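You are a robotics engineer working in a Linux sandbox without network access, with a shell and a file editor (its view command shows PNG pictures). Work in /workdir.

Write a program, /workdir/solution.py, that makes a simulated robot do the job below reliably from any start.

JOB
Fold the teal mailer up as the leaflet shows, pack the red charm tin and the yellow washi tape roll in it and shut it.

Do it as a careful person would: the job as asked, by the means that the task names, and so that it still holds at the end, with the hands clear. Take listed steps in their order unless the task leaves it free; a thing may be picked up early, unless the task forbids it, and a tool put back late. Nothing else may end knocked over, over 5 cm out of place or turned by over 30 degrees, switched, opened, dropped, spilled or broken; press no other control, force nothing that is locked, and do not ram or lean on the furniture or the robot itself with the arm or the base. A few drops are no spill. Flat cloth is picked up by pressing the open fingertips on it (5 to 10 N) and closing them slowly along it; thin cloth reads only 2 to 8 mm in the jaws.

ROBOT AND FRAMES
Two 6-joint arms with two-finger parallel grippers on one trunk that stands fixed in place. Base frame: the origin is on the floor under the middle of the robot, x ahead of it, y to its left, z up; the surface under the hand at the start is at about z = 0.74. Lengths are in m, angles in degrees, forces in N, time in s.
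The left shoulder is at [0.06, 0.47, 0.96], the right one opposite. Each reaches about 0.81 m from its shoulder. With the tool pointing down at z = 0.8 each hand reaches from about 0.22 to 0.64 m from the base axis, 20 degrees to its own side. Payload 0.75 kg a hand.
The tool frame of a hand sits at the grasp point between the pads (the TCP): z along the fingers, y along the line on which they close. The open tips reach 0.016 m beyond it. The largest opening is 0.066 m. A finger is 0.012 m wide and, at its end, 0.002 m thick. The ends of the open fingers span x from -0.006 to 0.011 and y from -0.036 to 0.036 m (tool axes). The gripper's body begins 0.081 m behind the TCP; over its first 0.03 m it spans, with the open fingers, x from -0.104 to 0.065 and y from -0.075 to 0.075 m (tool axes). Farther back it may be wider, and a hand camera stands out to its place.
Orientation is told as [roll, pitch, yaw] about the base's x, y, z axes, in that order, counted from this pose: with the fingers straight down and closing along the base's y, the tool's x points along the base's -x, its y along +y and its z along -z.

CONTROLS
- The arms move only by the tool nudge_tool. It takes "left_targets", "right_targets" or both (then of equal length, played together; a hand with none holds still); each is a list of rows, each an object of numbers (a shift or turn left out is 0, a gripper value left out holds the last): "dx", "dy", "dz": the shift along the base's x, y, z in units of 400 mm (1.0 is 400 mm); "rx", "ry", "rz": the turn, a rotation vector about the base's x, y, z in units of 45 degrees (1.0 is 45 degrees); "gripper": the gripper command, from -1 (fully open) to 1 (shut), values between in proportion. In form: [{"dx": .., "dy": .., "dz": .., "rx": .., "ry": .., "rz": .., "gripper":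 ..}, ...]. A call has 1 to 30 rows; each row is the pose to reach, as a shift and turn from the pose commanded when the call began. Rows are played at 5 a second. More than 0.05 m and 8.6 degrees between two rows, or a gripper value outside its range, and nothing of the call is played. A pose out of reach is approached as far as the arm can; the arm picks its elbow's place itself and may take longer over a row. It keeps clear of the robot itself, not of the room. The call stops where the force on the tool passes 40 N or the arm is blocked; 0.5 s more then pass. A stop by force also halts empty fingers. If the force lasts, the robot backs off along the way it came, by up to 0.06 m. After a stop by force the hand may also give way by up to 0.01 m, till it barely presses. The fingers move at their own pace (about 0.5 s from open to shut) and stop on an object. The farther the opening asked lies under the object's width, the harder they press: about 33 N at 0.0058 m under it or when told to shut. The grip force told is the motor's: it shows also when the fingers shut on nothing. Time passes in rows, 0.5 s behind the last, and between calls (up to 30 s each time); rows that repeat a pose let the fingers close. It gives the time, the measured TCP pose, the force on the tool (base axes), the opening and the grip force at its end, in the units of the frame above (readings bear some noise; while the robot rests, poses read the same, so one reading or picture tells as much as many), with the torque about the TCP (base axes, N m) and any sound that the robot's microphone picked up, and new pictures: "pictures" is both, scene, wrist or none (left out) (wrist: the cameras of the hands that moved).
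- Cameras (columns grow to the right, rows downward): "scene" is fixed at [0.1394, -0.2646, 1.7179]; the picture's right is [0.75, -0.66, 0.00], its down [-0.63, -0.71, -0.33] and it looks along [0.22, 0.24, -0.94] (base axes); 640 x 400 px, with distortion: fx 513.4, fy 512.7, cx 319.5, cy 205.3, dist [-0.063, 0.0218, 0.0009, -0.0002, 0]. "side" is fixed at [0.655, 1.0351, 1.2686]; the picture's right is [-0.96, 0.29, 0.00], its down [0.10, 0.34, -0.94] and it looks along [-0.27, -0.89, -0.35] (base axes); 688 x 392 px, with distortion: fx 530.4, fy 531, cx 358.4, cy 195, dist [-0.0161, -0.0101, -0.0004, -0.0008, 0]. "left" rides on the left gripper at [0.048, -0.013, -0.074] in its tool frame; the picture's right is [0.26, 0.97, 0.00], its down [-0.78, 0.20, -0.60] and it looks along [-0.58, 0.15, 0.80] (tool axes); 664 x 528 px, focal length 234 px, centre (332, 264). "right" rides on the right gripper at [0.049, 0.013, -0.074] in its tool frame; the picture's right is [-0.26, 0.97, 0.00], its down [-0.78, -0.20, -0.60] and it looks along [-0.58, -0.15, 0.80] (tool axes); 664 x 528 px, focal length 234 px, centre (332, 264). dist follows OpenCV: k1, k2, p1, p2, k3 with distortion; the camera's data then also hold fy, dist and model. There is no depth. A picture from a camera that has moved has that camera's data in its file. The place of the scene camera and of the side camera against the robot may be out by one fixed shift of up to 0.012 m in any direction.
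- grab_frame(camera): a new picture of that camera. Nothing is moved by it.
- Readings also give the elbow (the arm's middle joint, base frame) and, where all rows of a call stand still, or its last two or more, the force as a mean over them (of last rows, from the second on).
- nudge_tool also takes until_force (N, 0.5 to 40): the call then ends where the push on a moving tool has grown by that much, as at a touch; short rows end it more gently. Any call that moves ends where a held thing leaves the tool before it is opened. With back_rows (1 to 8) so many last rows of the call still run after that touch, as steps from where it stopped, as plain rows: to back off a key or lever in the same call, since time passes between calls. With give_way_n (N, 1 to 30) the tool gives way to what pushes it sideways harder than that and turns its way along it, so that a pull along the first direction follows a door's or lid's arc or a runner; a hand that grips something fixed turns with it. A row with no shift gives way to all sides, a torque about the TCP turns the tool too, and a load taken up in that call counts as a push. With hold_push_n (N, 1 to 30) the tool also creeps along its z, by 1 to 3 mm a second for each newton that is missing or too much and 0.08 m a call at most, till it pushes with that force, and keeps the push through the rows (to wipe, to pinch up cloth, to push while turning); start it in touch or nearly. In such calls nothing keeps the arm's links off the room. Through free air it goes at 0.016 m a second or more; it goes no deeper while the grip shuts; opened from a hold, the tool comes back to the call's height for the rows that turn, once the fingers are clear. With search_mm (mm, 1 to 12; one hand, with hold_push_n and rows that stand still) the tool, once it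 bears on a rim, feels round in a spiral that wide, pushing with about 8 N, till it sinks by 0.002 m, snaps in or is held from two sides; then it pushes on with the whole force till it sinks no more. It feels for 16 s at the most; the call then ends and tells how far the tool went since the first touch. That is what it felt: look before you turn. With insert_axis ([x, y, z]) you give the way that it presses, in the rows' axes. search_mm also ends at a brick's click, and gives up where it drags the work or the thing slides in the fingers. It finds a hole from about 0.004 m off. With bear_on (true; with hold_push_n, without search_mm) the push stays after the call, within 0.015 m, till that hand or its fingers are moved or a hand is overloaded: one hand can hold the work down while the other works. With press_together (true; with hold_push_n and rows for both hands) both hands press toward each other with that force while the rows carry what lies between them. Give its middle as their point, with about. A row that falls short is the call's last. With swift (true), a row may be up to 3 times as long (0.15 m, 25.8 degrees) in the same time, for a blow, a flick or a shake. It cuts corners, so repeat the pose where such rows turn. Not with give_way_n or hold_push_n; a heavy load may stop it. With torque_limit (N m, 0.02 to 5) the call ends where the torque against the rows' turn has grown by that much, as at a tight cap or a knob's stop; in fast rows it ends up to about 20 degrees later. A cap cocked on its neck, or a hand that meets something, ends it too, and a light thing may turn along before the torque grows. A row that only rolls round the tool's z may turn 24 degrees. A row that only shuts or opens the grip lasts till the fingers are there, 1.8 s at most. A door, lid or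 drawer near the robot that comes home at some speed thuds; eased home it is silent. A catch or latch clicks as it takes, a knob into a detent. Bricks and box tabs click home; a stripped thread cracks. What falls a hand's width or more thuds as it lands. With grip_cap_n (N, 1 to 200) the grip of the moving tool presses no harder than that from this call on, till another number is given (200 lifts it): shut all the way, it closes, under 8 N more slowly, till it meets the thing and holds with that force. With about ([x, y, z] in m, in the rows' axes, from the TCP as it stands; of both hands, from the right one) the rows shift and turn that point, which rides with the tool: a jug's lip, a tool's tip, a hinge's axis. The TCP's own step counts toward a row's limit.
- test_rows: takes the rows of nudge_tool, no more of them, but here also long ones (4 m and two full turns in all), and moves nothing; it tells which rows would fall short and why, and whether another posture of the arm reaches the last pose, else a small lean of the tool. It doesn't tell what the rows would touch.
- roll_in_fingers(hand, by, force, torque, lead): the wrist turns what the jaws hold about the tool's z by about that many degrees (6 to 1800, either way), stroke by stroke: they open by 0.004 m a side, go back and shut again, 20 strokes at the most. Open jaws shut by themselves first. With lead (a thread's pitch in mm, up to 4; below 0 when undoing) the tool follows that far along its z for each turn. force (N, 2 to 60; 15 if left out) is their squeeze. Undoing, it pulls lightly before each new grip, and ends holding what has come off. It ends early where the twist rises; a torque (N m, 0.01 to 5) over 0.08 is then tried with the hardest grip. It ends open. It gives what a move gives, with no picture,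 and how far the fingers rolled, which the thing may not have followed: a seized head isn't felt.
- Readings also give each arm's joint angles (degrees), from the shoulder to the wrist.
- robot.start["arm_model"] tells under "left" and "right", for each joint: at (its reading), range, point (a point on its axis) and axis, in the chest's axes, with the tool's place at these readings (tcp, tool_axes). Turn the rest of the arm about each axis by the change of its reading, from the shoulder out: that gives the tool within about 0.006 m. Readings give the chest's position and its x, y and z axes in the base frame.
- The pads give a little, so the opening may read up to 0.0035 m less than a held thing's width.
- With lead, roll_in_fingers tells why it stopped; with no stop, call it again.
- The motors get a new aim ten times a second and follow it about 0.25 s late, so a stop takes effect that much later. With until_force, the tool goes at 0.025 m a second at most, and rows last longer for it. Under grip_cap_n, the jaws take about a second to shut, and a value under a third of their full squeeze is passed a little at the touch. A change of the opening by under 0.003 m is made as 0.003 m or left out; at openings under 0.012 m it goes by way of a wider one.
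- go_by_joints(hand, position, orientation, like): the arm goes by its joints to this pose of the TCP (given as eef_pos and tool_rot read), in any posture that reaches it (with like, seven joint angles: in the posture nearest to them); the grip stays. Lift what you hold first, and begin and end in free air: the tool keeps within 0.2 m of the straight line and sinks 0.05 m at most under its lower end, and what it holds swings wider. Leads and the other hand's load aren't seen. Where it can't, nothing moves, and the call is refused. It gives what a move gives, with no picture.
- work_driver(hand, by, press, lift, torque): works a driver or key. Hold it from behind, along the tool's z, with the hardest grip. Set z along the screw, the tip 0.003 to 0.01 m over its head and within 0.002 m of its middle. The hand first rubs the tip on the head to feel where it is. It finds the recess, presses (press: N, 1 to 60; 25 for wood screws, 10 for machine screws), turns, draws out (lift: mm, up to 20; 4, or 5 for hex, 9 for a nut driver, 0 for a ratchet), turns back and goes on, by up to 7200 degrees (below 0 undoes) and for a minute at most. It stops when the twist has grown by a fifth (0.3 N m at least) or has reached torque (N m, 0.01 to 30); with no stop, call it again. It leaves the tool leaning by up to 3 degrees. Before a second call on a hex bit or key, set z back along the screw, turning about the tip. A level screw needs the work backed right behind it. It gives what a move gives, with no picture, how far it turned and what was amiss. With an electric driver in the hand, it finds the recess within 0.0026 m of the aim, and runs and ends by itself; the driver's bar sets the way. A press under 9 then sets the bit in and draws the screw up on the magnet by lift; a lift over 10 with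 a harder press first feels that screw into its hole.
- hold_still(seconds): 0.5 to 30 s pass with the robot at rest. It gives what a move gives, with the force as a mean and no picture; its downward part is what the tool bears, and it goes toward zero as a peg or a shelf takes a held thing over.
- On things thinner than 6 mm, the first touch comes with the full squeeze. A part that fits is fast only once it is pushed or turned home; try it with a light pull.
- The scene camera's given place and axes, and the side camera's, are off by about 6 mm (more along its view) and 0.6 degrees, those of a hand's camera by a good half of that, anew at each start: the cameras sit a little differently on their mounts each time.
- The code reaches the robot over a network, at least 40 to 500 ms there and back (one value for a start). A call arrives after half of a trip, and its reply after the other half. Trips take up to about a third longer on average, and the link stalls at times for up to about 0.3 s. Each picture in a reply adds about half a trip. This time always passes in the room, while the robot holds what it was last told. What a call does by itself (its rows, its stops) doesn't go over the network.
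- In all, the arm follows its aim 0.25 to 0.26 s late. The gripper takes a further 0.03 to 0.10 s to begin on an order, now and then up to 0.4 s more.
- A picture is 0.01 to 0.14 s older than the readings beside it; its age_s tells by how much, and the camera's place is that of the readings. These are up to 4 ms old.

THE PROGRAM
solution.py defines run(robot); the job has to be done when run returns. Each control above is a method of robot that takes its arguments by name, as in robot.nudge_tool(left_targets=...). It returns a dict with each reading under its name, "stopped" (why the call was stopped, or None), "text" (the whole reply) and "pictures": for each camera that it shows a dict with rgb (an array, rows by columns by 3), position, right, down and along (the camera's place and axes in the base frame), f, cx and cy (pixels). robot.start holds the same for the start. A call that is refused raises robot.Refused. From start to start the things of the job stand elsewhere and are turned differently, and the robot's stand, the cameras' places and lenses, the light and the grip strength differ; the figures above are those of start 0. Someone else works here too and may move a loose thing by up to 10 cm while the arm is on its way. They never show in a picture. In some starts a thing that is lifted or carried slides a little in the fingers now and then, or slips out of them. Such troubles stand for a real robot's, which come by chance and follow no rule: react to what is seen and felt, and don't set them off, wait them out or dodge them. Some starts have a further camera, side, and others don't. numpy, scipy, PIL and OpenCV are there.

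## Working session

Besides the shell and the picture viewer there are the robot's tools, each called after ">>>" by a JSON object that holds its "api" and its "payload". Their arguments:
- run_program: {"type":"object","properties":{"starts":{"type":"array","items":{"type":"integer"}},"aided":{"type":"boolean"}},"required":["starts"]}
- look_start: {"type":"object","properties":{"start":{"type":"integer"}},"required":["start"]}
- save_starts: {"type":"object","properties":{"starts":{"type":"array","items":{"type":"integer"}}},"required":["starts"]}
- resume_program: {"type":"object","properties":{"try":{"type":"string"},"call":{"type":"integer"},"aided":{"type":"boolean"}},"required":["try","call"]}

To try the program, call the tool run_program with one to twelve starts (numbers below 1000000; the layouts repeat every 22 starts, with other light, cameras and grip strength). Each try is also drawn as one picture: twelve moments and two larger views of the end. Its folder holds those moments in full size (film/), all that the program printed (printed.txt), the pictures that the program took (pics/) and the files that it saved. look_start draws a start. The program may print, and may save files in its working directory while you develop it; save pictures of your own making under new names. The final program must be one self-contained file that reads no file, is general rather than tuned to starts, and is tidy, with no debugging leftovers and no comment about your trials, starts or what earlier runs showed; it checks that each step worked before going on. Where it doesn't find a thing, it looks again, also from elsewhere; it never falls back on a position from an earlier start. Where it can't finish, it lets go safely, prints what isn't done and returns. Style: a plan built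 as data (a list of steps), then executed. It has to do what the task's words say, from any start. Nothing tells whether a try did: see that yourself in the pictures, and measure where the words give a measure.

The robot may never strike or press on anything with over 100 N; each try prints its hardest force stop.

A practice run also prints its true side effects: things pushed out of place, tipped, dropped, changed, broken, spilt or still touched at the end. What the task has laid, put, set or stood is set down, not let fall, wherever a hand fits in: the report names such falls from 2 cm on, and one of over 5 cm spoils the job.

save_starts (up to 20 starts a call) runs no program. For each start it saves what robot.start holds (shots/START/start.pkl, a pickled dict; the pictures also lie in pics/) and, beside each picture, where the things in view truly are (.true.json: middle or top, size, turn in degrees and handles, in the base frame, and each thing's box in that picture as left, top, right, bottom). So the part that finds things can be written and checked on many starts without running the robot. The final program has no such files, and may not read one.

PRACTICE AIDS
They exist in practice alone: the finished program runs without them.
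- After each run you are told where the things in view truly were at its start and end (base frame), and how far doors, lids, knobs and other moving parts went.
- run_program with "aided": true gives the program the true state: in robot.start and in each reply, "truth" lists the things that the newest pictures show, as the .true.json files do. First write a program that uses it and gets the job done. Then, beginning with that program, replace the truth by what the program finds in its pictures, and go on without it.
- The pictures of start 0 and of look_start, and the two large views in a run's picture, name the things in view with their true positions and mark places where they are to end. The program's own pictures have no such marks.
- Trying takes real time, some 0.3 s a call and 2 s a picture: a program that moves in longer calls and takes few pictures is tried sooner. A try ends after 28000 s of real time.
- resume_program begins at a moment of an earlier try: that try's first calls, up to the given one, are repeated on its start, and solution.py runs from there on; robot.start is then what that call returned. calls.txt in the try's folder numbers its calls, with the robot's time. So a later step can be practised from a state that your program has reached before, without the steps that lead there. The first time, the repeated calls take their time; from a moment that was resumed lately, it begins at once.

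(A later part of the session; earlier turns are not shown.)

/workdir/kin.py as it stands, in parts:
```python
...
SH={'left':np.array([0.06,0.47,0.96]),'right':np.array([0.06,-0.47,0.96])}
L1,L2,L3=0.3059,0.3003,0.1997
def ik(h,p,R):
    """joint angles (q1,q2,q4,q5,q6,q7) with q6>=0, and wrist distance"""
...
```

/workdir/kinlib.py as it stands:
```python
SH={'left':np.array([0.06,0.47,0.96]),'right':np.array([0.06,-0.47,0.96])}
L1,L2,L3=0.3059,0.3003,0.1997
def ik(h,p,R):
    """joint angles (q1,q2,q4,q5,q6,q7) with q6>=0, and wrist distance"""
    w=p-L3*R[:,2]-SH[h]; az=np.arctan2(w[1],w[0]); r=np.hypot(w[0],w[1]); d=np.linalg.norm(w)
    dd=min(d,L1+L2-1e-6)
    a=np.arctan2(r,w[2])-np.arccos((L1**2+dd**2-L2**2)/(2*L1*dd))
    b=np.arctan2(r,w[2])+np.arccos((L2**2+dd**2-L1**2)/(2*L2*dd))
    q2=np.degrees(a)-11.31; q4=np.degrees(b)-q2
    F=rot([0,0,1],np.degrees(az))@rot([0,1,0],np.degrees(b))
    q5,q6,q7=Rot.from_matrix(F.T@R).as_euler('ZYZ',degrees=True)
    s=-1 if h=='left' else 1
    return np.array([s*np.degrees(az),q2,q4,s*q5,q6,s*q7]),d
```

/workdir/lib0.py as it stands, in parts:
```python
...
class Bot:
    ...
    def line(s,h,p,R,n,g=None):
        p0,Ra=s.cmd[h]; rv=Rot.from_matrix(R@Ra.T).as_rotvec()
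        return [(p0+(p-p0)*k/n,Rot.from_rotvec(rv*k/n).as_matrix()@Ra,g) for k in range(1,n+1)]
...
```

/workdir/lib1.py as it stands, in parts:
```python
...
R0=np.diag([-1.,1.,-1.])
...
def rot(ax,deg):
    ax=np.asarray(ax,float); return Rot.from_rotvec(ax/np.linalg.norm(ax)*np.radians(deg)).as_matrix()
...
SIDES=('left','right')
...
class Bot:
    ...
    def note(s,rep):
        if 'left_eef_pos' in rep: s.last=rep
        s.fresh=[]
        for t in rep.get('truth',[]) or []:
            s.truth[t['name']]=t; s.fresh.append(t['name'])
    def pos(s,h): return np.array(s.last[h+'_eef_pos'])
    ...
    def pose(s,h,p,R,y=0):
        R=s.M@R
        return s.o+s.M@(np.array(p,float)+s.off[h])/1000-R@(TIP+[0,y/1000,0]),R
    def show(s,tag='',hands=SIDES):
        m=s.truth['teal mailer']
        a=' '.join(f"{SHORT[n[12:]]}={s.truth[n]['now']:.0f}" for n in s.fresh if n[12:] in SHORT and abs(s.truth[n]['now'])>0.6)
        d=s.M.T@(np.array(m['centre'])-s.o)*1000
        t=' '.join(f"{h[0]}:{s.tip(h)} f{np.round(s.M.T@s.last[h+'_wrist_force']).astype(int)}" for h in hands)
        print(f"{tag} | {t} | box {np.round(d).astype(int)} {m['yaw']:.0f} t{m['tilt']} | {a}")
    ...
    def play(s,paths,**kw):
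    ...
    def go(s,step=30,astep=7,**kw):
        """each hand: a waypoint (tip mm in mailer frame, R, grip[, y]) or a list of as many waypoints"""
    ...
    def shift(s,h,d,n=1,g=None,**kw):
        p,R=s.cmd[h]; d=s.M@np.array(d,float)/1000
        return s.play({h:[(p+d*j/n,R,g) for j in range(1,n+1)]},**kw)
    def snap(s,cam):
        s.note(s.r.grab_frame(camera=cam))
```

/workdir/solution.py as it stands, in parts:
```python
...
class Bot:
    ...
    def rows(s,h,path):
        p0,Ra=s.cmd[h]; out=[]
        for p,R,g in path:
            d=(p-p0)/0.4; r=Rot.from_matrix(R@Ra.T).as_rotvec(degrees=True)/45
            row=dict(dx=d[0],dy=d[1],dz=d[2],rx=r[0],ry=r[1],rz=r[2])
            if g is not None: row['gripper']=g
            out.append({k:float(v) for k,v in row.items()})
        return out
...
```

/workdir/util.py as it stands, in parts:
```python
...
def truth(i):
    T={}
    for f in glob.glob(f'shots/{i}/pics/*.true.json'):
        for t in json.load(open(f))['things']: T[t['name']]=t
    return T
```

```bash
cd /workdir; cat > an1.py <<'E'
import pickle,numpy as np,cv2
from kin import *
np.set_printoptions(precision=2,suppress=True,linewidth=200)
img=np.full((2*260,6*300,3),255,np.uint8)
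for ri,run in enumerate(['runs/009_start4','runs/009_start9']):
    log=pickle.load(open(run+'/log.pkl','rb'))
    for h in ('left','right'):
        QC=np.array([ik(h,*e['cmd'][h])[0] for e in log]); QM=np.array([ik(h,*e['p'][h])[0] for e in log]); QR=np.array([e['q'][h] for e in log])[:,[0,1,3,4,5,6]]
        ok=np.array([not e['bad'] for e in log])&(QR[:,4]>25)&(np.abs(QM-QR).max(1)<3)
        d=np.diff(QC,axis=0); err=(QM-QC)[1:]; ok=ok[1:]&ok[:-1]
        print(run,h,ok.sum(),'ik-vs-read',np.abs(QM-QR)[1:][ok].mean(0))
        for j in range(6):
            m=ok&(np.abs(d[:,j])>2)
            p=err[m&(d[:,j]>0),j]; n=err[m&(d[:,j]<0),j]
            print('  j',j,'+: %.2f±%.2f  -: %.2f±%.2f'%(p.mean(),p.std(),n.mean(),n.std()))
            for a,e in zip(d[ok,j],err[ok,j]): cv2.circle(img,(int(j*300+150+np.clip(a,-14,14)*10),int(ri*260+130-e*70)),2,(0,0,255) if h=='left' else (255,0,0),-1)
            cv2.line(img,(j*300,ri*260+130),(j*300+290,ri*260+130),(0,0,0)); cv2.line(img,(j*300+150,0),(j*300+150,520),(0,0,0))
        print('  creep',[np.round((e['q2'][h][0]-e['p'][h][0])*1000,1).tolist() for e in log if 'q2' in e][:6])
cv2.imwrite('v/a.png',img)
E
python3 an1.py
```

```text
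runs/009_start4 left 54 ik-vs-read [0.03 0.15 0.19 0.06 0.07 0.09]
  j 0 +: 3.71±3.74  -: 4.72±3.28
  j 1 +: -6.78±7.43  -: -1.75±2.70
  j 2 +: 6.82±6.33  -: 10.36±11.03
  j 3 +: -5.32±6.73  -: -6.05±6.09
  j 4 +: -5.82±7.32  -: -4.15±7.91
  j 5 +: 17.65±13.06  -: 16.20±12.85
  creep [[0.1, -0.9, 0.6], [-0.2, 0.2, 0.1], [-0.1, 0.2, 0.1], [0.0, -0.5, 0.9], [-0.1, 0.1, 0.2], [0.3, -0.3, 0.1]]
runs/009_start4 right 40 ik-vs-read [0.03 0.16 0.19 0.07 0.07 0.09]
  j 0 +: 3.13±3.34  -: 0.80±1.95
  j 1 +: -0.06±1.05  -: 1.49±1.04
  j 2 +: -1.50±2.05  -: -0.10±2.77
  j 3 +: 0.44±1.39  -: 0.87±1.73
  j 4 +: -0.28±1.05  -: 0.52±0.92
  j 5 +: 0.82±1.46  -: 0.76±1.19
  creep [[-0.2, 0.3, 0.0], [0.0, -0.4, 0.0], [0.1, 0.1, 0.3], [-0.1, -0.1, 0.1], [0.1, 0.4, 0.2], [-0.3, 0.5, 0.1]]
runs/009_start9 left 64 ik-vs-read [0.03 0.15 0.17 0.05 0.07 0.07]
  j 0 +: -0.39±0.20  -: -0.10±0.32
  j 1 +: -0.88±0.19  -: 0.56±0.39
  j 2 +: -0.01±0.43  -: 1.03±0.62
  j 3 +: 0.28±0.92  -: 0.80±0.45
  j 4 +: 0.03±0.51  -: 0.49±0.45
  j 5 +: -0.24±0.79  -: -0.16±0.95
  creep [[0.7, -0.1, 1.2], [-0.5, 0.2, 0.0], [0.0, 0.0, 0.4], [0.1, 0.0, 0.0], [-0.3, 0.1, 0.0], [0.3, -0.2, 0.2]]
runs/009_start9 right 41 ik-vs-read [0.02 0.14 0.15 0.06 0.06 0.07]
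  j 0 +: -0.52±0.23  -: -0.11±0.20
  j 1 +: -0.85±0.22  -: 0.26±0.36
  j 2 +: 0.38±0.29  -: 1.07±0.21
  j 3 +: 0.12±0.50  -: 0.98±0.65
  j 4 +: -0.17±0.48  -: 0.38±0.54
  j 5 +: -0.94±0.76  -: -0.40±0.56
  creep [[0.4, 0.3, 0.0], [-0.1, -0.2, 0.1], [-0.1, -0.2, -0.4], [-0.1, -0.1, 0.1], [0.3, 0.0, 0.4], [-0.4, -0.1, -0.2]]
```

View /workdir/v/a.png

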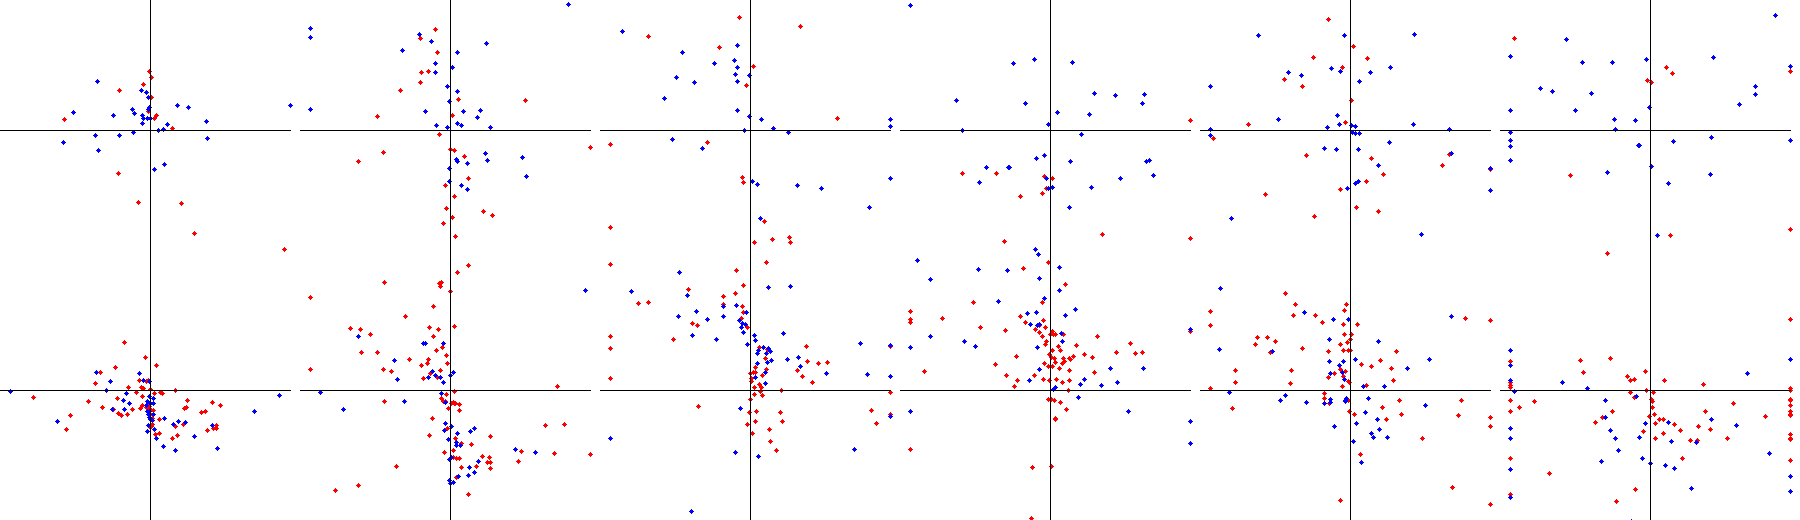

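```bash
cd /workdir; cat > e6.py <<'E'
def run(robot):
    b=Bot(robot); o,M=b.o,b.M
    rng=np.random.default_rng(int(b.last['left_eef_pos'][0]*1e4)); log=[]
    park={'left':np.array([0.33,0.36,0.95]),'right':np.array([0.33,-0.36,0.95])}
    for h in SIDES:
        b.note(robot.go_by_joints(hand=h,position=park[h].tolist(),orientation=[0,0,0])); b.cmd[h]=(park[h],R0)
    b.snap('scene')
    def good(h,w):
        p,R=b.pose(h,w[0],w[1]); p0,Ra=b.cmd[h]; rv=Rot.from_matrix(R@Ra.T).as_rotvec()
        for t in np.linspace(0,1,12)[1:]:
            q,d=ik(h,p0+(p-p0)*t,Rot.from_rotvec(rv*t).as_matrix()@Ra)
            if d>0.585 or q[1]>66 or q[4]<15 or q[4]>115 or abs(q[3])>150 or abs(q[5])>160: return False
        return True
    for h,s in (('left',1),('right',-1)):
        v=np.array([20,s*150,120,0,0,0.])
        for k in range(48):
            sc=[1,0.3,1,0.1][k%4]
            for _ in range(200):
                u=v+sc*rng.normal(size=6)*[40,70,30,20,15,50]
                u=np.clip(u,[-10,-40 if s>0 else -200,35,-10,-10,-100],[130,200 if s>0 else 40,130,50,25,100])
                w=(u[:3],rot(X,-s*u[3])@rot(Y,u[4])@rot(Z,u[5])@R0,-1)
                if good(h,w): break
            v=u
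            r=b.go(step=[30,15,5][k%3],astep=[7,5,3][k%3],**{h:w},**({'pictures':'wrist'} if k%2==0 else {}))
            log.append(dict(h=h,cmd=b.cmd[h],q=r[h+'_joint angles'],p=(b.pos(h),b.R(h)),bad='out of reach' in r['text'] or r['stopped'],f=r[h+'_wrist_force'],m=r[h+'_moment'],pic=r['pictures'].get(h) if r.get('pictures') else None))
        b.note(robot.go_by_joints(hand=h,position=park[h].tolist(),orientation=[0,0,0])); b.cmd[h]=(park[h],R0)
    pickle.dump((log,b.truth),open('log.pkl','wb'))
    R=rot(Z,0)@R0
    b.go(left=((0,60,30),R,1)); b.show('above')
    b.go(left=((0,60,-6),R,1),step=5); b.show('press')
    for k in range(2):
        b.play({'left':[(*b.cmd['left'],None)]*3,'right':[(b.cmd['right'][0]+[0,0,0.01],R0,None)]*3}); b.show('both')
    for k in range(2):
        b.shift('right',(0,0,10),3); b.show('right only')
    b.shift('left',(0,0,0),3); b.show('left again')
    b.go(left=((0,60,30),R,1)); b.show('above')
E
cat lib1.py kinlib.py e6.py > solution.py
```

```text
(no output)
```

>>> {"api": "run_program", "payload": {"starts": [4,9], "aided": true}}

```text
start 4: the program ran to its end; ended at 208 s after 109 calls; force stops 0; side effects: none; picture: runs/010_start4/film.png
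truly, at the start (base frame, m): teal mailer middle [0.344, 0.051, 0.741], turned -91.0 degrees; red charm tin middle [0.48, -0.298, 0.749], turned -87.0 degrees; teal mailer inside top [0.348, 0.051, 0.743], turned -91.0 degrees; yellow washi tape roll middle [0.433, 0.339, 0.748], turned -84.0 degrees; teal mailer right inner wall middle [0.342, -0.132, 0.741], turned to 0.0 degrees (shut 90.0, open 0.0); teal mailer right wall top middle [0.342, -0.1, 0.741], turned to 0.0 degrees (shut 90.0, open 0.0); teal mailer right outer wall middle [0.343, -0.067, 0.741], turned to -0.0 degrees (shut 90.0, open 0.0); teal mailer right front ear middle [0.258, -0.058, 0.741], turned to -0.0 degrees (shut 90.0, open 0.0); teal mailer right back ear middle [0.427, -0.06, 0.741], turned to 0.0 degrees (shut 90.0, open 0.0); teal mailer left inner wall middle [0.346, 0.234, 0.741], turned to 0.0 degrees (shut 90.0, open 0.0); teal mailer left wall top middle [0.345, 0.202, 0.741], turned to 0.0 degrees (shut 90.0, open 0.0); teal mailer left outer wall middle [0.345, 0.169, 0.741], turned to -0.0 degrees (shut 90.0, open 0.0); teal mailer left back ear middle [0.43, 0.16, 0.741], turned to 0.0 degrees (shut 90.0, open 0.0); teal mailer left front ear middle [0.26, 0.162, 0.741], turned to -0.0 degrees (shut 90.0, open 0.0); teal mailer front wall middle [0.258, 0.052, 0.741], turned to 0.0 degrees (shut 90.0, open 0.0); teal mailer right lid wing middle [0.514, -0.049, 0.741], turned to 0.0 degrees (shut 90.0, open 0.0)
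truly, at the end (base frame, m): teal mailer middle [0.308, 0.046, 0.742], turned -90.0 degrees; red charm tin middle [0.48, -0.298, 0.749], turned -87.0 degrees; teal mailer inside top [0.312, 0.046, 0.743], turned -90.0 degrees; yellow washi tape roll middle [0.433, 0.339, 0.748], turned -84.0 degrees; teal mailer left outer wall middle [0.309, 0.164, 0.742], turned to 0.0 degrees (shut 90.0, open 0.0); teal mailer left back ear middle [0.393, 0.155, 0.742], turned to 0.1 degrees (shut 90.0, open 0.0); teal mailer left wall top middle [0.309, 0.197, 0.742], turned to 0.0 degrees (shut 90.0, open 0.0); teal mailer back wall middle [0.394, 0.045, 0.742], turned to 0.0 degrees (shut 90.0, open 0.0); teal mailer left inner wall middle [0.309, 0.229, 0.742], turned to 0.0 degrees (shut 90.0, open 0.0); teal mailer left front ear middle [0.224, 0.156, 0.742], turned to 0.0 degrees (shut 90.0, open 0.0); teal mailer left lid wing middle [0.48, 0.143, 0.742], turned to 0.1 degrees (shut 90.0, open 0.0); teal mailer front wall middle [0.222, 0.047, 0.742], turned to -0.0 degrees (shut 90.0, open 0.0); teal mailer lid middle [0.478, 0.045, 0.742], turned to 0.0 degrees (shut 90.0, open 0.0); teal mailer right back ear middle [0.392, -0.065, 0.742], turned to 0.0 degrees (shut 90.0, open 0.0); teal mailer right outer wall middle [0.307, -0.072, 0.742], turned to 0.0 degrees (shut 90.0, open 0.0); teal mailer right lid wing middle [0.478, -0.054, 0.742], turned to 0.0 degrees (shut 90.0, open 0.0)
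truly, parts that move: teal mailer right inner wall turns from 90 (shut) to 0 (open) degrees: 0 at the start, 0 to 0 on the way, -0 at the end; teal mailer right wall top turns from 90 (shut) to 0 (open) degrees: 0 at the start, 0 to 0 on the way, -0 at the end; teal mailer right outer wall turns from 90 (shut) to 0 (open) degrees: -0 at the start, -0 to 0.1 on the way, 0 at the end; teal mailer right front ear turns from 90 (shut) to 0 (open) degrees: -0 at the start, -0 to -0 on the way, 0 at the end; teal mailer right back ear turns from 90 (shut) to 0 (open) degrees: 0 at the start, 0 to 0 on the way, 0 at the end; teal mailer left inner wall turns from 90 (shut) to 0 (open) degrees: 0 at the start, 0 to 0 on the way, 0 at the end; teal mailer left wall top turns from 90 (shut) to 0 (open) degrees: 0 at the start, 0 to 0 on the way, 0 at the end; teal mailer left outer wall turns from 90 (shut) to 0 (open) degrees: -0 at the start, -0 to -0 on the way, 0 at the end
above | l:[-1.4 66.1 23.7] f[-6  7  1] r:[  -9.1 -410.3  188.3] f[6 3 0] | box [-37  -5   2] -90 t0 | 
press | l:[ 0.2 63.   1.7] f[-7 11 24] r:[  -9.2 -410.3  188. ] f[ 6  2 -1] | box [-36  -6   1] -90 t0 | 
both | l:[ 0.3 62.9  1.7] f[-6 10 24] r:[ -13.6 -412.2  194.3] f[ 0  0 -5] | box [-36  -6   1] -90 t0 | 
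both | l:[ 0.4 62.8  1.7] f[-7  8 23] r:[ -12.7 -411.8  204.7] f[ 1  0 -5] | box [-36  -6   1] -90 t0 | 
right only | l:[ 0.5 62.6  1.7] f[-6  9 24] r:[ -13.  -412.2  213.8] f[ 1  0 -5] | box [-36  -6   1] -90 t0 | 
right only | l:[ 0.5 62.5  1.7] f[-6  8 24] r:[ -12.9 -412.   223.7] f[ 1  0 -5] | box [-36  -7   1] -90 t0 | 
left again | l:[ 0.5 62.2  2. ] f[-6  9 22] r:[ -13.  -412.3  225.5] f[ 1  1 -6] | box [-36  -7   1] -91 t0 | 
above | l:[-3.5 66.5 13.9] f[ 3 -5 -6] r:[ -12.9 -412.3  225.8] f[ 2  1 -4] | box [-36  -6   2] -90 t0 |

start 9: the program ran to its end; ended at 219 s after 110 calls; force stops 0; side effects: none; picture: runs/010_start9/film.png
truly, at the start (base frame, m): teal mailer middle [0.344, -0.039, 0.741], turned -98.0 degrees; red charm tin middle [0.428, -0.336, 0.749], turned -58.0 degrees; teal mailer inside top [0.348, -0.04, 0.743], turned -98.0 degrees; yellow washi tape roll middle [0.489, 0.257, 0.748], turned -97.0 degrees; teal mailer right inner wall middle [0.317, -0.221, 0.741], turned to 0.0 degrees (shut 90.0, open 0.0); teal mailer right wall top middle [0.322, -0.189, 0.741], turned to 0.0 degrees (shut 90.0, open 0.0); teal mailer right outer wall middle [0.327, -0.156, 0.741], turned to -0.0 degrees (shut 90.0, open 0.0); teal mailer right back ear middle [0.412, -0.16, 0.741], turned to 0.0 degrees (shut 90.0, open 0.0); teal mailer left wall top middle [0.365, 0.11, 0.741], turned to 0.0 degrees (shut 90.0, open 0.0); teal mailer left inner wall middle [0.37, 0.142, 0.741], turned to 0.0 degrees (shut 90.0, open 0.0); teal mailer left outer wall middle [0.361, 0.077, 0.741], turned to -0.0 degrees (shut 90.0, open 0.0); teal mailer left front ear middle [0.276, 0.082, 0.741], turned to -0.0 degrees (shut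 90.0, open 0.0); teal mailer right lid wing middle [0.499, -0.161, 0.741], turned to 0.0 degrees (shut 90.0, open 0.0); teal mailer right front ear middle [0.244, -0.136, 0.741], turned to -0.0 degrees (shut 90.0, open 0.0); teal mailer left back ear middle [0.443, 0.057, 0.741], turned to 0.0 degrees (shut 90.0, open 0.0); teal mailer back wall middle [0.429, -0.052, 0.741], turned to -0.0 degrees (shut 90.0, open 0.0)
truly, at the end (base frame, m): teal mailer middle [0.349, -0.039, 0.742], turned -97.0 degrees; red charm tin middle [0.428, -0.336, 0.749], turned -58.0 degrees; teal mailer inside top [0.352, -0.04, 0.743], turned -97.0 degrees; yellow washi tape roll middle [0.489, 0.257, 0.748], turned -97.0 degrees; teal mailer left outer wall middle [0.363, 0.078, 0.742], turned to 0.0 degrees (shut 90.0, open 0.0); teal mailer left wall top middle [0.367, 0.11, 0.742], turned to 0.0 degrees (shut 90.0, open 0.0); teal mailer left front ear middle [0.278, 0.08, 0.742], turned to 0.1 degrees (shut 90.0, open 0.0); teal mailer left back ear middle [0.446, 0.059, 0.742], turned to 0.1 degrees (shut 90.0, open 0.0); teal mailer front wall middle [0.263, -0.029, 0.742], turned to 0.2 degrees (shut 90.0, open 0.0); teal mailer left inner wall middle [0.371, 0.142, 0.742], turned to 0.0 degrees (shut 90.0, open 0.0); teal mailer back wall middle [0.434, -0.05, 0.742], turned to -0.0 degrees (shut 90.0, open 0.0); teal mailer left lid wing middle [0.53, 0.038, 0.742], turned to 0.0 degrees (shut 90.0, open 0.0); teal mailer right outer wall middle [0.334, -0.156, 0.742], turned to 0.1 degrees (shut 90.0, open 0.0); teal mailer lid middle [0.518, -0.06, 0.742], turned to -0.0 degrees (shut 90.0, open 0.0); teal mailer right front ear middle [0.251, -0.138, 0.742], turned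 to 0.1 degrees (shut 90.0, open 0.0); teal mailer right back ear middle [0.419, -0.159, 0.742], turned to 0.1 degrees (shut 90.0, open 0.0)
truly, parts that move: teal mailer right inner wall turns from 90 (shut) to 0 (open) degrees: 0 at the start, 0 to 0 on the way, -0 at the end; teal mailer right wall top turns from 90 (shut) to 0 (open) degrees: 0 at the start, 0 to 0 on the way, -0 at the end; teal mailer right outer wall turns from 90 (shut) to 0 (open) degrees: -0 at the start, -0 to 0.2 on the way, 0.1 at the end; teal mailer right back ear turns from 90 (shut) to 0 (open) degrees: 0 at the start, 0 to 0.1 on the way, 0.1 at the end; teal mailer left wall top turns from 90 (shut) to 0 (open) degrees: 0 at the start, 0 to 0 on the way, 0 at the end; teal mailer left inner wall turns from 90 (shut) to 0 (open) degrees: 0 at the start, 0 to 0 on the way, 0 at the end; teal mailer left outer wall turns from 90 (shut) to 0 (open) degrees: -0 at the start, -0 to 0.6 on the way, 0 at the end; teal mailer left front ear turns from 90 (shut) to 0 (open) degrees: -0 at the start, -0 to 0.1 on the way, 0.1 at the end
above | l:[-4.1 63.2 23.3] f[-8 10  1] r:[  27.6 -320.3  188.6] f[5 3 0] | box [4 1 1] -97 t0 | 
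press | l:[-1.4 60.3  0.3] f[-5  7 18] r:[  27.3 -320.4  188.6] f[ 5  3 -1] | box [5 0 1] -97 t0 | 
both | l:[-1.1 59.6  0.2] f[-3  3 19] r:[  25.1 -321.6  193.9] f[ 2  0 -5] | box [5 0 1] -97 t0 | 
both | l:[-1.  59.7  0.2] f[-3  4 19] r:[  25.3 -321.8  204.6] f[ 0  1 -5] | box [5 0 1] -97 t0 | 
right only | l:[-0.9 59.6  0.3] f[-2  3 19] r:[  25.6 -321.4  213.7] f[ 1  1 -5] | box [5 0 1] -97 t0 | 
right only | l:[-0.9 59.6  0.3] f[-3  4 19] r:[  25.  -321.7  225.1] f[ 1  1 -5] | box [5 0 1] -97 t0 | 
left again | l:[-0.8 59.4  0.3] f[-3  4 18] r:[  25.1 -321.7  225.5] f[ 1  1 -4] | box [5 0 1] -97 t0 | 
above | l:[-6.3 65.5  6.6] f[ 6 -6 -5] r:[  25.2 -321.3  225.6] f[ 1  1 -5] | box [5 1 2] -97 t0 |
```

```bash
cd /workdir; cat >> kin.py <<'E'
def chain(h,q):
    """axes, points, tcp, R for joints q (6)"""
    s=-1 if h=='left' else 1
    A=rot([0,0,1],s*q[0]); y=A[:,1]; o=SH[h]
    e=o+A@rot([0,1,0],q[1]+11.31)@np.array([0,0,L1])
    F=A@rot([0,1,0],q[1]+q[2]); w=e+F[:,2]*L2
    G=F@rot([0,0,1],s*q[3]); H=G@rot([0,1,0],q[4]); R=H@rot([0,0,1],s*q[5])
    return np.array([[0,0,s],y,y,s*F[:,2],G[:,1],s*H[:,2]]),np.array([o,o,e,w,w,w]),w+L3*R[:,2],R
def jac(h,q):
    ax,pt,p,R=chain(h,q); return np.vstack([np.cross(ax,p-pt).T,ax.T])
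E
cat > an1.py <<'E'
import pickle,numpy as np,cv2
from kin import *
np.set_printoptions(precision=2,suppress=True,linewidth=200)
img=np.full((4*200,6*300,3),255,np.uint8)
for ri,run in enumerate(['runs/010_start4','runs/010_start9']):
    LOG,_=pickle.load(open(run+'/log.pkl','rb'))
    for h in ('left','right'):
        log=[e for e in LOG if e['h']==h]
        # fit a constant command offset and joint stiffness
        from scipy.optimize import least_squares
        QM=np.array([ik(h,*e['p'])[0] for e in log]); TAU=np.array([jac(h,q).T@np.r_[e['f'],e['m']] for q,e in zip(QM,log)])
        def QCf(x): return np.array([ik(h,e['cmd'][0]+x[:3]/1000,e['cmd'][1]@Rot.from_rotvec(x[3:6],degrees=True).as_matrix())[0] for e in log])
        def res(x): return (QM-QCf(x)-TAU*x[6:12]).ravel()
        s=least_squares(res,np.zeros(12),loss='soft_l1',f_scale=0.2); x=s.x
        print(run,h,'bad',sum(bool(e['bad']) for e in log),'off',x[:6],'kp',57.3/x[6:],'rms',res(x).reshape(-1,6).std(0))
        QC=QCf(x); d=np.diff(QC,axis=0); err=(QM-QC)[1:]
        for j in range(6):
            m=(np.abs(d[:,j])>2)
            p=m&(d[:,j]>0); n=m&(d[:,j]<0)
            print('  j',j,'+: %.2f±%.2f  -: %.2f±%.2f'%(err[p,j].mean(),err[p,j].std(),err[n,j].mean(),err[n,j].std()),' tau +: %.2f±%.2f -: %.2f±%.2f'%(TAU[1:][p,j].mean(),TAU[1:][p,j].std(),TAU[1:][n,j].mean(),TAU[1:][n,j].std()))
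            col=(0,0,255) if h=='left' else (255,0,0)
            for a,e,t in zip(d[:,j],err[:,j],TAU[1:,j]):
                cv2.circle(img,(int(j*300+150+np.clip(a,-14,14)*10),int(ri*400+100-e*70)),2,col,-1)
                cv2.circle(img,(int(j*300+150+t/TAU[:,j].std()*50),int(ri*400+300-e*70)),2,col,-1)
            for yy in (100,300,500,700): cv2.line(img,(j*300,yy),(j*300+290,yy),(0,0,0))
            cv2.line(img,(j*300+150,0),(j*300+150,800),(0,0,0))
cv2.imwrite('v/a.png',img)
E
python3 an1.py
```

```text
runs/010_start4 left bad 0 off [ 0.07  0.75 -1.48  0.02 -0.06 -0.13] kp [1014.48  204.99  294.7    96.28 -460.29  175.04] rms [0.16 0.92 0.31 0.34 0.31 0.25]
  j 0 +: 0.02±0.12  -: 0.16±0.09  tau +: -0.01±0.24 -: 0.29±0.80
  j 1 +: 0.16±0.19  -: 1.78±0.49  tau +: 0.66±0.82 -: 0.50±0.78
  j 2 +: -0.23±0.32  -: 0.90±0.37  tau +: -2.25±1.87 -: 2.96±0.68
  j 3 +: -0.44±0.20  -: 0.24±0.17  tau +: -0.08±0.29 -: 0.08±0.20
  j 4 +: -0.16±0.25  -: 0.46±0.24  tau +: 1.50±1.41 -: -1.49±1.55
  j 5 +: -0.16±0.19  -: 0.16±0.21  tau +: 0.00±0.05 -: 0.01±0.04
runs/010_start4 right bad 0 off [-0.54 -0.53 -0.18  0.11 -0.01  0.05] kp [ 640.13   73.91  220.9   374.47 -444.84  -80.76] rms [0.17 0.89 0.26 0.5  0.33 0.48]
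  j 0 +: -0.12±0.11  -: 0.10±0.12  tau +: -0.62±0.59 -: 0.34±0.80
  j 1 +: 0.43±0.18  -: 2.19±0.21  tau +: -0.12±1.05 -: 1.38±1.08
  j 2 +: -0.31±0.15  -: 0.79±0.31  tau +: -2.04±0.70 -: 2.45±0.82
  j 3 +: -0.52±0.49  -: -0.02±0.41  tau +: 0.07±0.17 -: -0.23±0.20
  j 4 +: -0.27±0.25  -: 0.26±0.25  tau +: 1.14±1.27 -: -1.18±0.81
  j 5 +: -0.15±0.36  -: 0.30±0.50  tau +: -0.00±0.05 -: -0.02±0.04
runs/010_start9 left bad 0 off [-0.32  0.63 -0.62 -0.01  0.04 -0.18] kp [-8741.02    73.77   225.45   398.79 -1073.53  -366.5 ] rms [0.17 0.78 0.27 0.4  0.35 0.39]
  j 0 +: -0.05±0.12  -: 0.10±0.16  tau +: -0.13±0.86 -: -0.03±0.74
  j 1 +: 0.30±0.17  -: 2.09±0.27  tau +: -0.07±0.75 -: 1.57±1.10
  j 2 +: -0.21±0.36  -: 0.84±0.29  tau +: -1.76±1.19 -: 2.50±0.68
  j 3 +: -0.60±0.41  -: 0.02±0.29  tau +: 0.12±0.26 -: -0.20±0.22
  j 4 +: -0.20±0.33  -: 0.22±0.34  tau +: 0.96±1.48 -: -0.99±1.03
  j 5 +: -0.18±0.24  -: 0.31±0.42  tau +: -0.00±0.04 -: 0.01±0.05
runs/010_start9 right bad 0 off [-0.4  -1.2  -2.33  0.12  0.24  0.18] kp [3352.02  382.36  321.78  222.18 -663.12   88.71] rms [0.27 0.65 0.27 0.4  0.3  0.53]
  j 0 +: -0.10±0.09  -: 0.14±0.31  tau +: 0.23±0.62 -: -0.14±0.61
  j 1 +: -0.02±0.31  -: 1.33±0.62  tau +: -0.14±1.55 -: 0.55±1.03
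  j 2 +: -0.11±0.18  -: 0.64±0.36  tau +: -1.81±0.68 -: 1.68±1.12
  j 3 +: -0.23±0.33  -: 0.30±0.24  tau +: 0.07±0.20 -: -0.02±0.29
  j 4 +: -0.14±0.29  -: 0.12±0.28  tau +: 1.27±0.80 -: -0.86±1.10
  j 5 +: -0.22±0.42  -: 0.36±0.55  tau +: 0.02±0.04 -: -0.01±0.06
```

View /workdir/v/a.png

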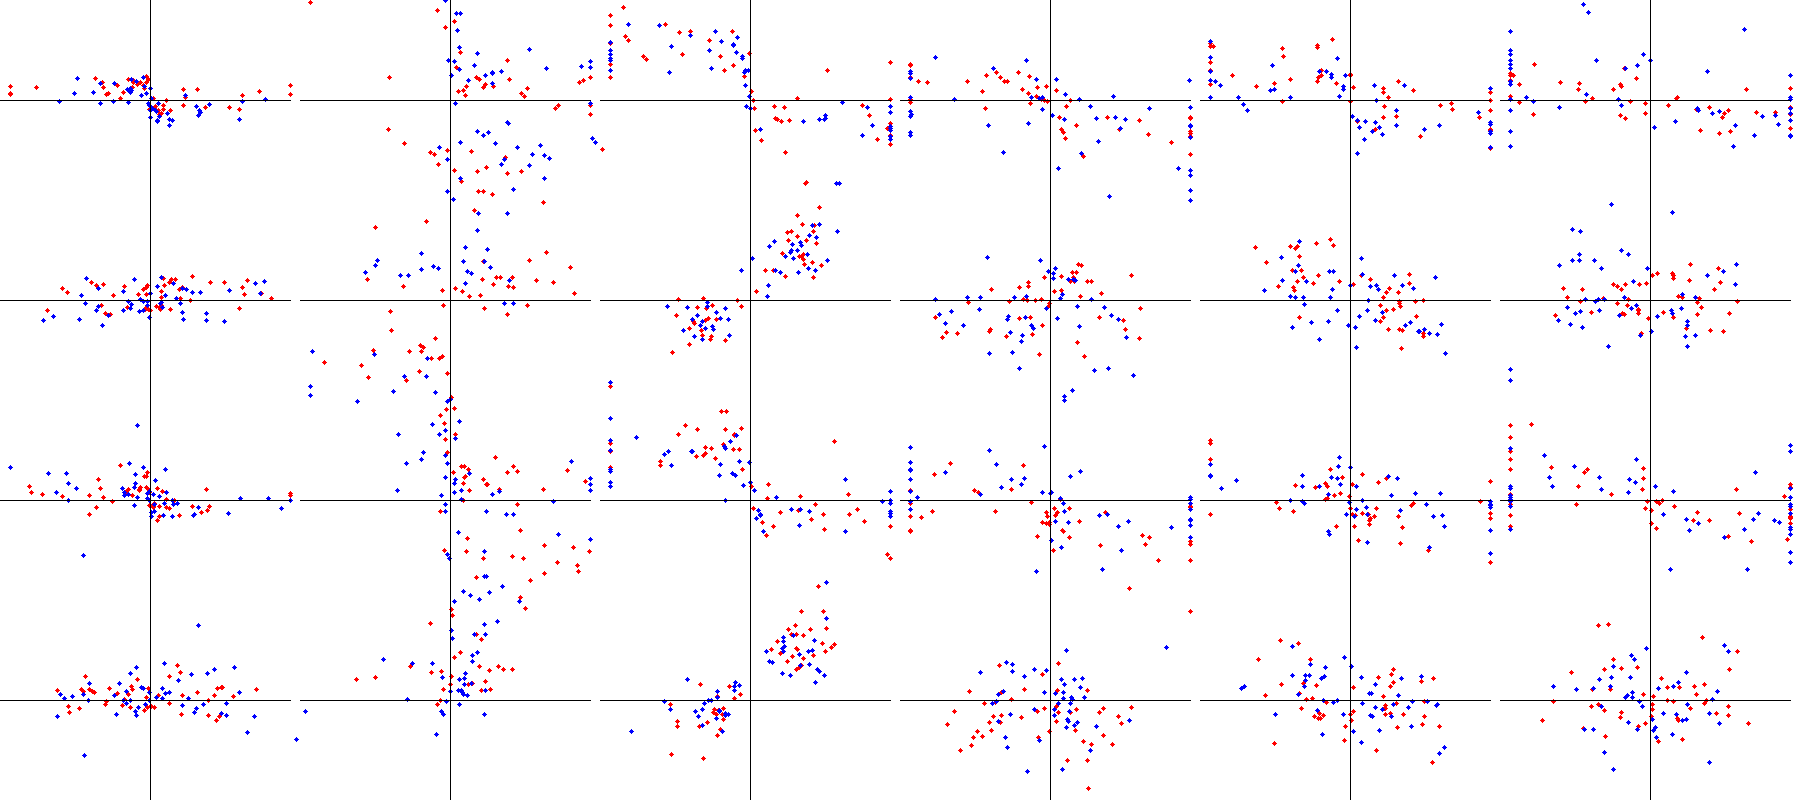

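```bash
cd /workdir; cat > lib2.py <<'E'
import numpy as np, cv2, pickle, time, os
from scipy.spatial.transform import Rotation as Rot
np.set_printoptions(precision=1, suppress=True, linewidth=200)
R0=np.diag([-1.,1.,-1.])
X,Y,Z=np.eye(3)
def rot(ax,deg): return Rot.from_rotvec(np.asarray(ax,float)*np.radians(deg)).as_matrix()
def rpy2R(r): return Rot.from_euler('xyz',r,degrees=True).as_matrix()@R0
SIDES=('left','right'); SGN={'left':1,'right':-1}
TIP=np.array([0.002,0,0.016])
SH={'left':np.array([0.06,0.47,0.96]),'right':np.array([0.06,-0.47,0.96])}
L1,L2,L3=0.3059,0.3003,0.1997
def ik(h,p,R,near=None):
    w=p-L3*R[:,2]-SH[h]; az=np.arctan2(w[1],w[0]); r=np.hypot(w[0],w[1]); d=min(np.linalg.norm(w),L1+L2-1e-6)
    a=np.arctan2(r,w[2])-np.arccos((L1**2+d**2-L2**2)/(2*L1*d))
    b=np.arctan2(r,w[2])+np.arccos((L2**2+d**2-L1**2)/(2*L2*d))
    q2=np.degrees(a)-11.31; q4=np.degrees(b)-q2
    F=rot(Z,np.degrees(az))@rot(Y,np.degrees(b))
    q5,q6,q7=Rot.from_matrix(F.T@R).as_euler('ZYZ',degrees=True); s=-SGN[h]
    q=np.array([s*np.degrees(az),q2,q4,s*q5,q6,s*q7])
    if near is None: return q
    c=[near+(x-near+180)%360-180 for x in (q,q*[1,1,1,1,-1,1]+[0,0,0,180,0,180])]
    return min(c,key=lambda x:np.abs(x-near).sum())
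def fk(h,q):
    s=-SGN[h]; A=rot(Z,s*q[0]); F=A@rot(Y,q[1]+q[2]); R=F@rot(Z,s*q[3])@rot(Y,q[4])@rot(Z,s*q[5])
    return SH[h]+A@rot(Y,q[1]+11.31)@Z*L1+F[:,2]*L2+R[:,2]*L3,R
SHORT={'front wall':'F','back wall':'B','lid':'Lid','tuck flap':'T','left front ear':'eLF','right front ear':'eRF','left back ear':'eLB','right back ear':'eRB','left outer wall':'oL','left wall top':'tL','left inner wall':'iL','right outer wall':'oR','right wall top':'tR','right inner wall':'iR','left lid wing':'wL','right lid wing':'wR'}
def ori(lean_az,lean,spin=0):
    return rot(rot(Z,lean_az)@Y,lean)@rot(Z,spin)@R0
def slerp(Ra,Rb,t): return Rot.from_rotvec(t*Rot.from_matrix(Rb@Ra.T).as_rotvec()).as_matrix()@Ra
class Bot:
    def __init__(s,robot):
        s.r=robot; s.last=robot.start; s.truth={}; s.note(s.last)
        s.sag={h:np.array([0,1.1,0.3,0,0.05,0]) for h in SIDES}
        s.band={h:np.array([0.1,0.85,0.5,0.3,0.25,0.2]) for h in SIDES}
        s.off={h:np.zeros(3) for h in SIDES}; s.cmd={}; s.aim={}; s.q={}; s.dir={}
        for h in SIDES: s.resync(h,sag=True)
        if os.path.exists('/workdir/resume.pkl') and robot.start['clock']>0:
            st=pickle.load(open('/workdir/resume.pkl','rb'))
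            for k,v in st.items(): setattr(s,k,v)
            s.note(s.last)
        else: s.frame(); s.n=0
        s.hist={}
    def keep(s):
        s.n+=1
        s.hist[s.n]=pickle.loads(pickle.dumps({k:getattr(s,k) for k in ('sag','band','off','cmd','aim','q','dir','o','M','n','truth')}))
        pickle.dump(s.hist,open('hist.pkl','wb'))
    def resync(s,h,sag=False):
        s.aim[h]=(s.pos(h),s.R(h)); s.q[h]=s.qm(h); s.dir[h]=np.zeros(6)
        s.cmd[h]=fk(h,s.q[h]-s.sag[h]) if sag else s.aim[h]
    def home(s,h,p,R):
        rpy=Rot.from_matrix(R@R0).as_euler('xyz',degrees=True); q=ik(h,p,R)
        s.note(s.r.go_by_joints(hand=h,position=list(map(float,p)),orientation=rpy.tolist(),like=np.insert(q,2,0).tolist()))
        s.resync(h); s.cmd[h]=(np.array(p,float),R); s.keep()
    def qm(s,h): return ik(h,s.pos(h),s.R(h),np.array(s.last[h+'_joint angles'])[[0,1,3,4,5,6]])
    def frame(s):
        m=s.truth['teal mailer']; s.o=np.array(m['centre'][:2]+[0.74]); s.M=rot(Z,(m['yaw']+180)%180-90)
    def note(s,rep):
        if 'left_eef_pos' in rep: s.last=rep
        s.fresh=[]
        for t in rep.get('truth',[]) or []:
            s.truth[t['name']]=t; s.fresh.append(t['name'])
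    def pos(s,h): return np.array(s.last[h+'_eef_pos'])
    def R(s,h): return rpy2R(s.last[h+'_tool_rot'])
    def tip(s,h,y=0): return s.M.T@(s.pos(h)+s.R(h)@(TIP+[0,y/1000,0])-s.o)*1000-s.off[h]
    def lag(s,h): return s.M.T@(s.pos(h)+s.R(h)@TIP-s.aim[h][0]-s.aim[h][1]@TIP)*1000
    def pose(s,h,p,R,y=0):
        R=s.M@R
        return s.o+s.M@(np.array(p,float)+s.off[h])/1000-R@(TIP+[0,y/1000,0]),R
    def show(s,tag='',hands=SIDES):
        m=s.truth['teal mailer']
        a=' '.join(f"{SHORT[n[12:]]}={s.truth[n]['now']:.0f}" for n in sorted(s.fresh) if n[12:] in SHORT and abs(s.truth[n]['now'])>1.5)
        d=s.M.T@(np.array(m['centre'])-s.o)*1000
        I=lambda v:','.join(f'{x:.0f}' for x in np.round(v)+0)
        t=' '.join(f"{h[0]}:e({I(s.lag(h))}) f({I(s.M.T@s.last[h+'_wrist_force'])})" for h in hands)
        print(f"{s.n} {tag}|{t}|box {I(d)} {m['yaw']:.0f} t{m['tilt']}|{a}")
    def play(s,paths,learn=False,**kw):
        n=max(len(p) for p in paths.values())
        paths={h:p+[p[-1]]*(n-len(p)) for h,p in paths.items()}
        for i in range(0,n,30):
            k2=dict(kw); rows={}; new={}
            if i+30<n: k2.pop('pictures',None)
            for h,path in paths.items():
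                q,dr=s.q[h],s.dir[h]; p0,Ra=s.cmd[h]; out=[]; run=np.zeros(6)
                for p,R,g in path[i:i+30]:
                    q1=ik(h,p,R,q); dq=q1-q; dr=np.clip(dr+dq/0.1,-1,1); q=q1; run=np.where(run*dq<0,dq,run+dq)
                    pc,Rc=fk(h,q-s.sag[h]+s.band[h]*dr)
                    row=dict(zip(('dx','dy','dz','rx','ry','rz'),map(float,np.r_[(pc-p0)/0.4,Rot.from_matrix(Rc@Ra.T).as_rotvec(degrees=True)/45])))
                    if g is not None: row['gripper']=float(g)
                    out.append(row)
                rows[h+'_targets']=out; new[h]=(q,dr,(pc,Rc),(p,R),run)
            rep=s.r.nudge_tool(**rows,**k2); s.note(rep)
            bad=False
            for l in rep['text'].split('\n'):
                if 'reach' in l or 'sound' in l or 'heard' in l or 'click' in l: print('  !',l)
                bad|='out of reach' in l
            for h in paths: s.q[h],s.dir[h],s.cmd[h],s.aim[h]=new[h][:4]
            if rep['stopped'] or bad:
                print('  STOPPED',rep['stopped'])
                for h in SIDES if rep['stopped'] else paths: s.resync(h)
                s.keep(); break
            if learn and i+30>=n:
                for h in paths:
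                    e=(s.qm(h)-s.q[h])*(np.abs(new[h][4])>1.0)*0.35
                    e=np.clip(e,-0.3,0.3); s.sag[h]=s.sag[h]+e; s.band[h]=np.maximum(s.band[h]-e*s.dir[h],0.05)
            s.keep()
        return rep
    def go(s,step=25,astep=6,rest=1,**kw):
        tg={h:kw.pop(h) for h in SIDES if h in kw}
        tg={h:(t if isinstance(t,list) else [t]) for h,t in tg.items()}
        N=max(len(t) for t in tg.values()); tg={h:t+[t[-1]]*(N-len(t)) for h,t in tg.items()}
        paths={h:[] for h in tg}; cur=dict(s.aim)
        for k in range(N):
            n=1; nxt={}
            for h,t in tg.items():
                w=t[k]; nxt[h]=s.pose(h,w[0],w[1],w[3] if len(w)>3 else 0)
                n=max(n,int(np.ceil(np.linalg.norm(nxt[h][0]-cur[h][0])*1000/step)),int(np.ceil(np.degrees(Rot.from_matrix(nxt[h][1]@cur[h][1].T).magnitude())/astep)))
            for h,t in tg.items():
                (p0,Ra),(p,R)=cur[h],nxt[h]; g=t[k][2] if len(t[k])>2 else None
                for j in range(1,n+1):
                    Rj=slerp(Ra,R,j/n); paths[h].append(((p0+Ra@TIP)*(1-j/n)+(p+R@TIP)*j/n-Rj@TIP,Rj,g))
                cur[h]=nxt[h]
        return s.play({h:p+[p[-1]]*rest for h,p in paths.items()},**kw)
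    def snap(s,cam):
        s.note(s.r.grab_frame(camera=cam)); s.keep()
    def park(s):
        for h in SIDES: s.home(h,np.array([0.33,SGN[h]*0.25,0.95]),R0)
E
cat > res.py <<'E'
import pickle,sys
pickle.dump(pickle.load(open(f'/workdir/runs/{sys.argv[1]}/hist.pkl','rb'))[int(sys.argv[2])],open('/workdir/resume.pkl','wb'))
E
cat > e4.py <<'E'
def run(robot):
    b=Bot(robot); b.park(); b.snap('scene')
    RL=ori(90,20); RR=ori(180,8,-90)
    b.go(left=((30,65,80),RL,1),learn=True); b.show('a')
    b.go(left=((30,65,20),RL,1),learn=True,step=15); b.show('a')
    b.go(left=((30,65,-5),RL,1),step=5); b.show('press')
    b.go(left=((75,20,-5),RL,1),step=6); b.show('drag'); b.frame()
    yy=-33
    b.go(right=((-128,-50,90),RR,-1,yy),learn=True); b.show('above')
    b.go(right=((-128,-50,20),RR,-1,yy),learn=True,step=15); b.show('above')
    b.go(right=((-128,-50,-4),RR,-1,yy),step=4); b.show('touch'); z=b.tip('right',yy)[2]; b.off['right'][2]=z
    b.snap('right')
    def arc(a,r): return ((-56.5-r*np.cos(np.radians(a)),-50,r*np.sin(np.radians(a))),RR,-1,yy)
    b.go(right=((-105,-50,-1),RR,-1,yy),step=3); b.show('in')
    for a in (10,20,30,40):
        b.go(right=arc(a,49),step=3); b.show(f'arc {a}')
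    b.snap('side'); b.snap('scene')
    for u in (-80,-70,-60):
        b.go(right=((u,-50,32),RR,-1,yy),step=3); b.show(f'u {u}')
    b.go(right=((-115,-50,32),RR,-1,yy),step=10); b.show('release')
    for u,z in ((-50,32),(-35,32),(-20,25),(-15,12)):
        b.go(right=[((-50,-50,32),RR,-1,yy),((u,-50,z),RR,-1,yy)],step=10); b.show(f'u {u}')
        b.go(right=[((-50,-50,32),RR,-1,yy),((-115,-50,32),RR,-1,yy)],step=10); b.show('release')
    b.note(robot.hold_still(seconds=20)); b.show('wait'); b.snap('side')
E
cat lib2.py e4.py > solution.py
```

```text
(no output)
```

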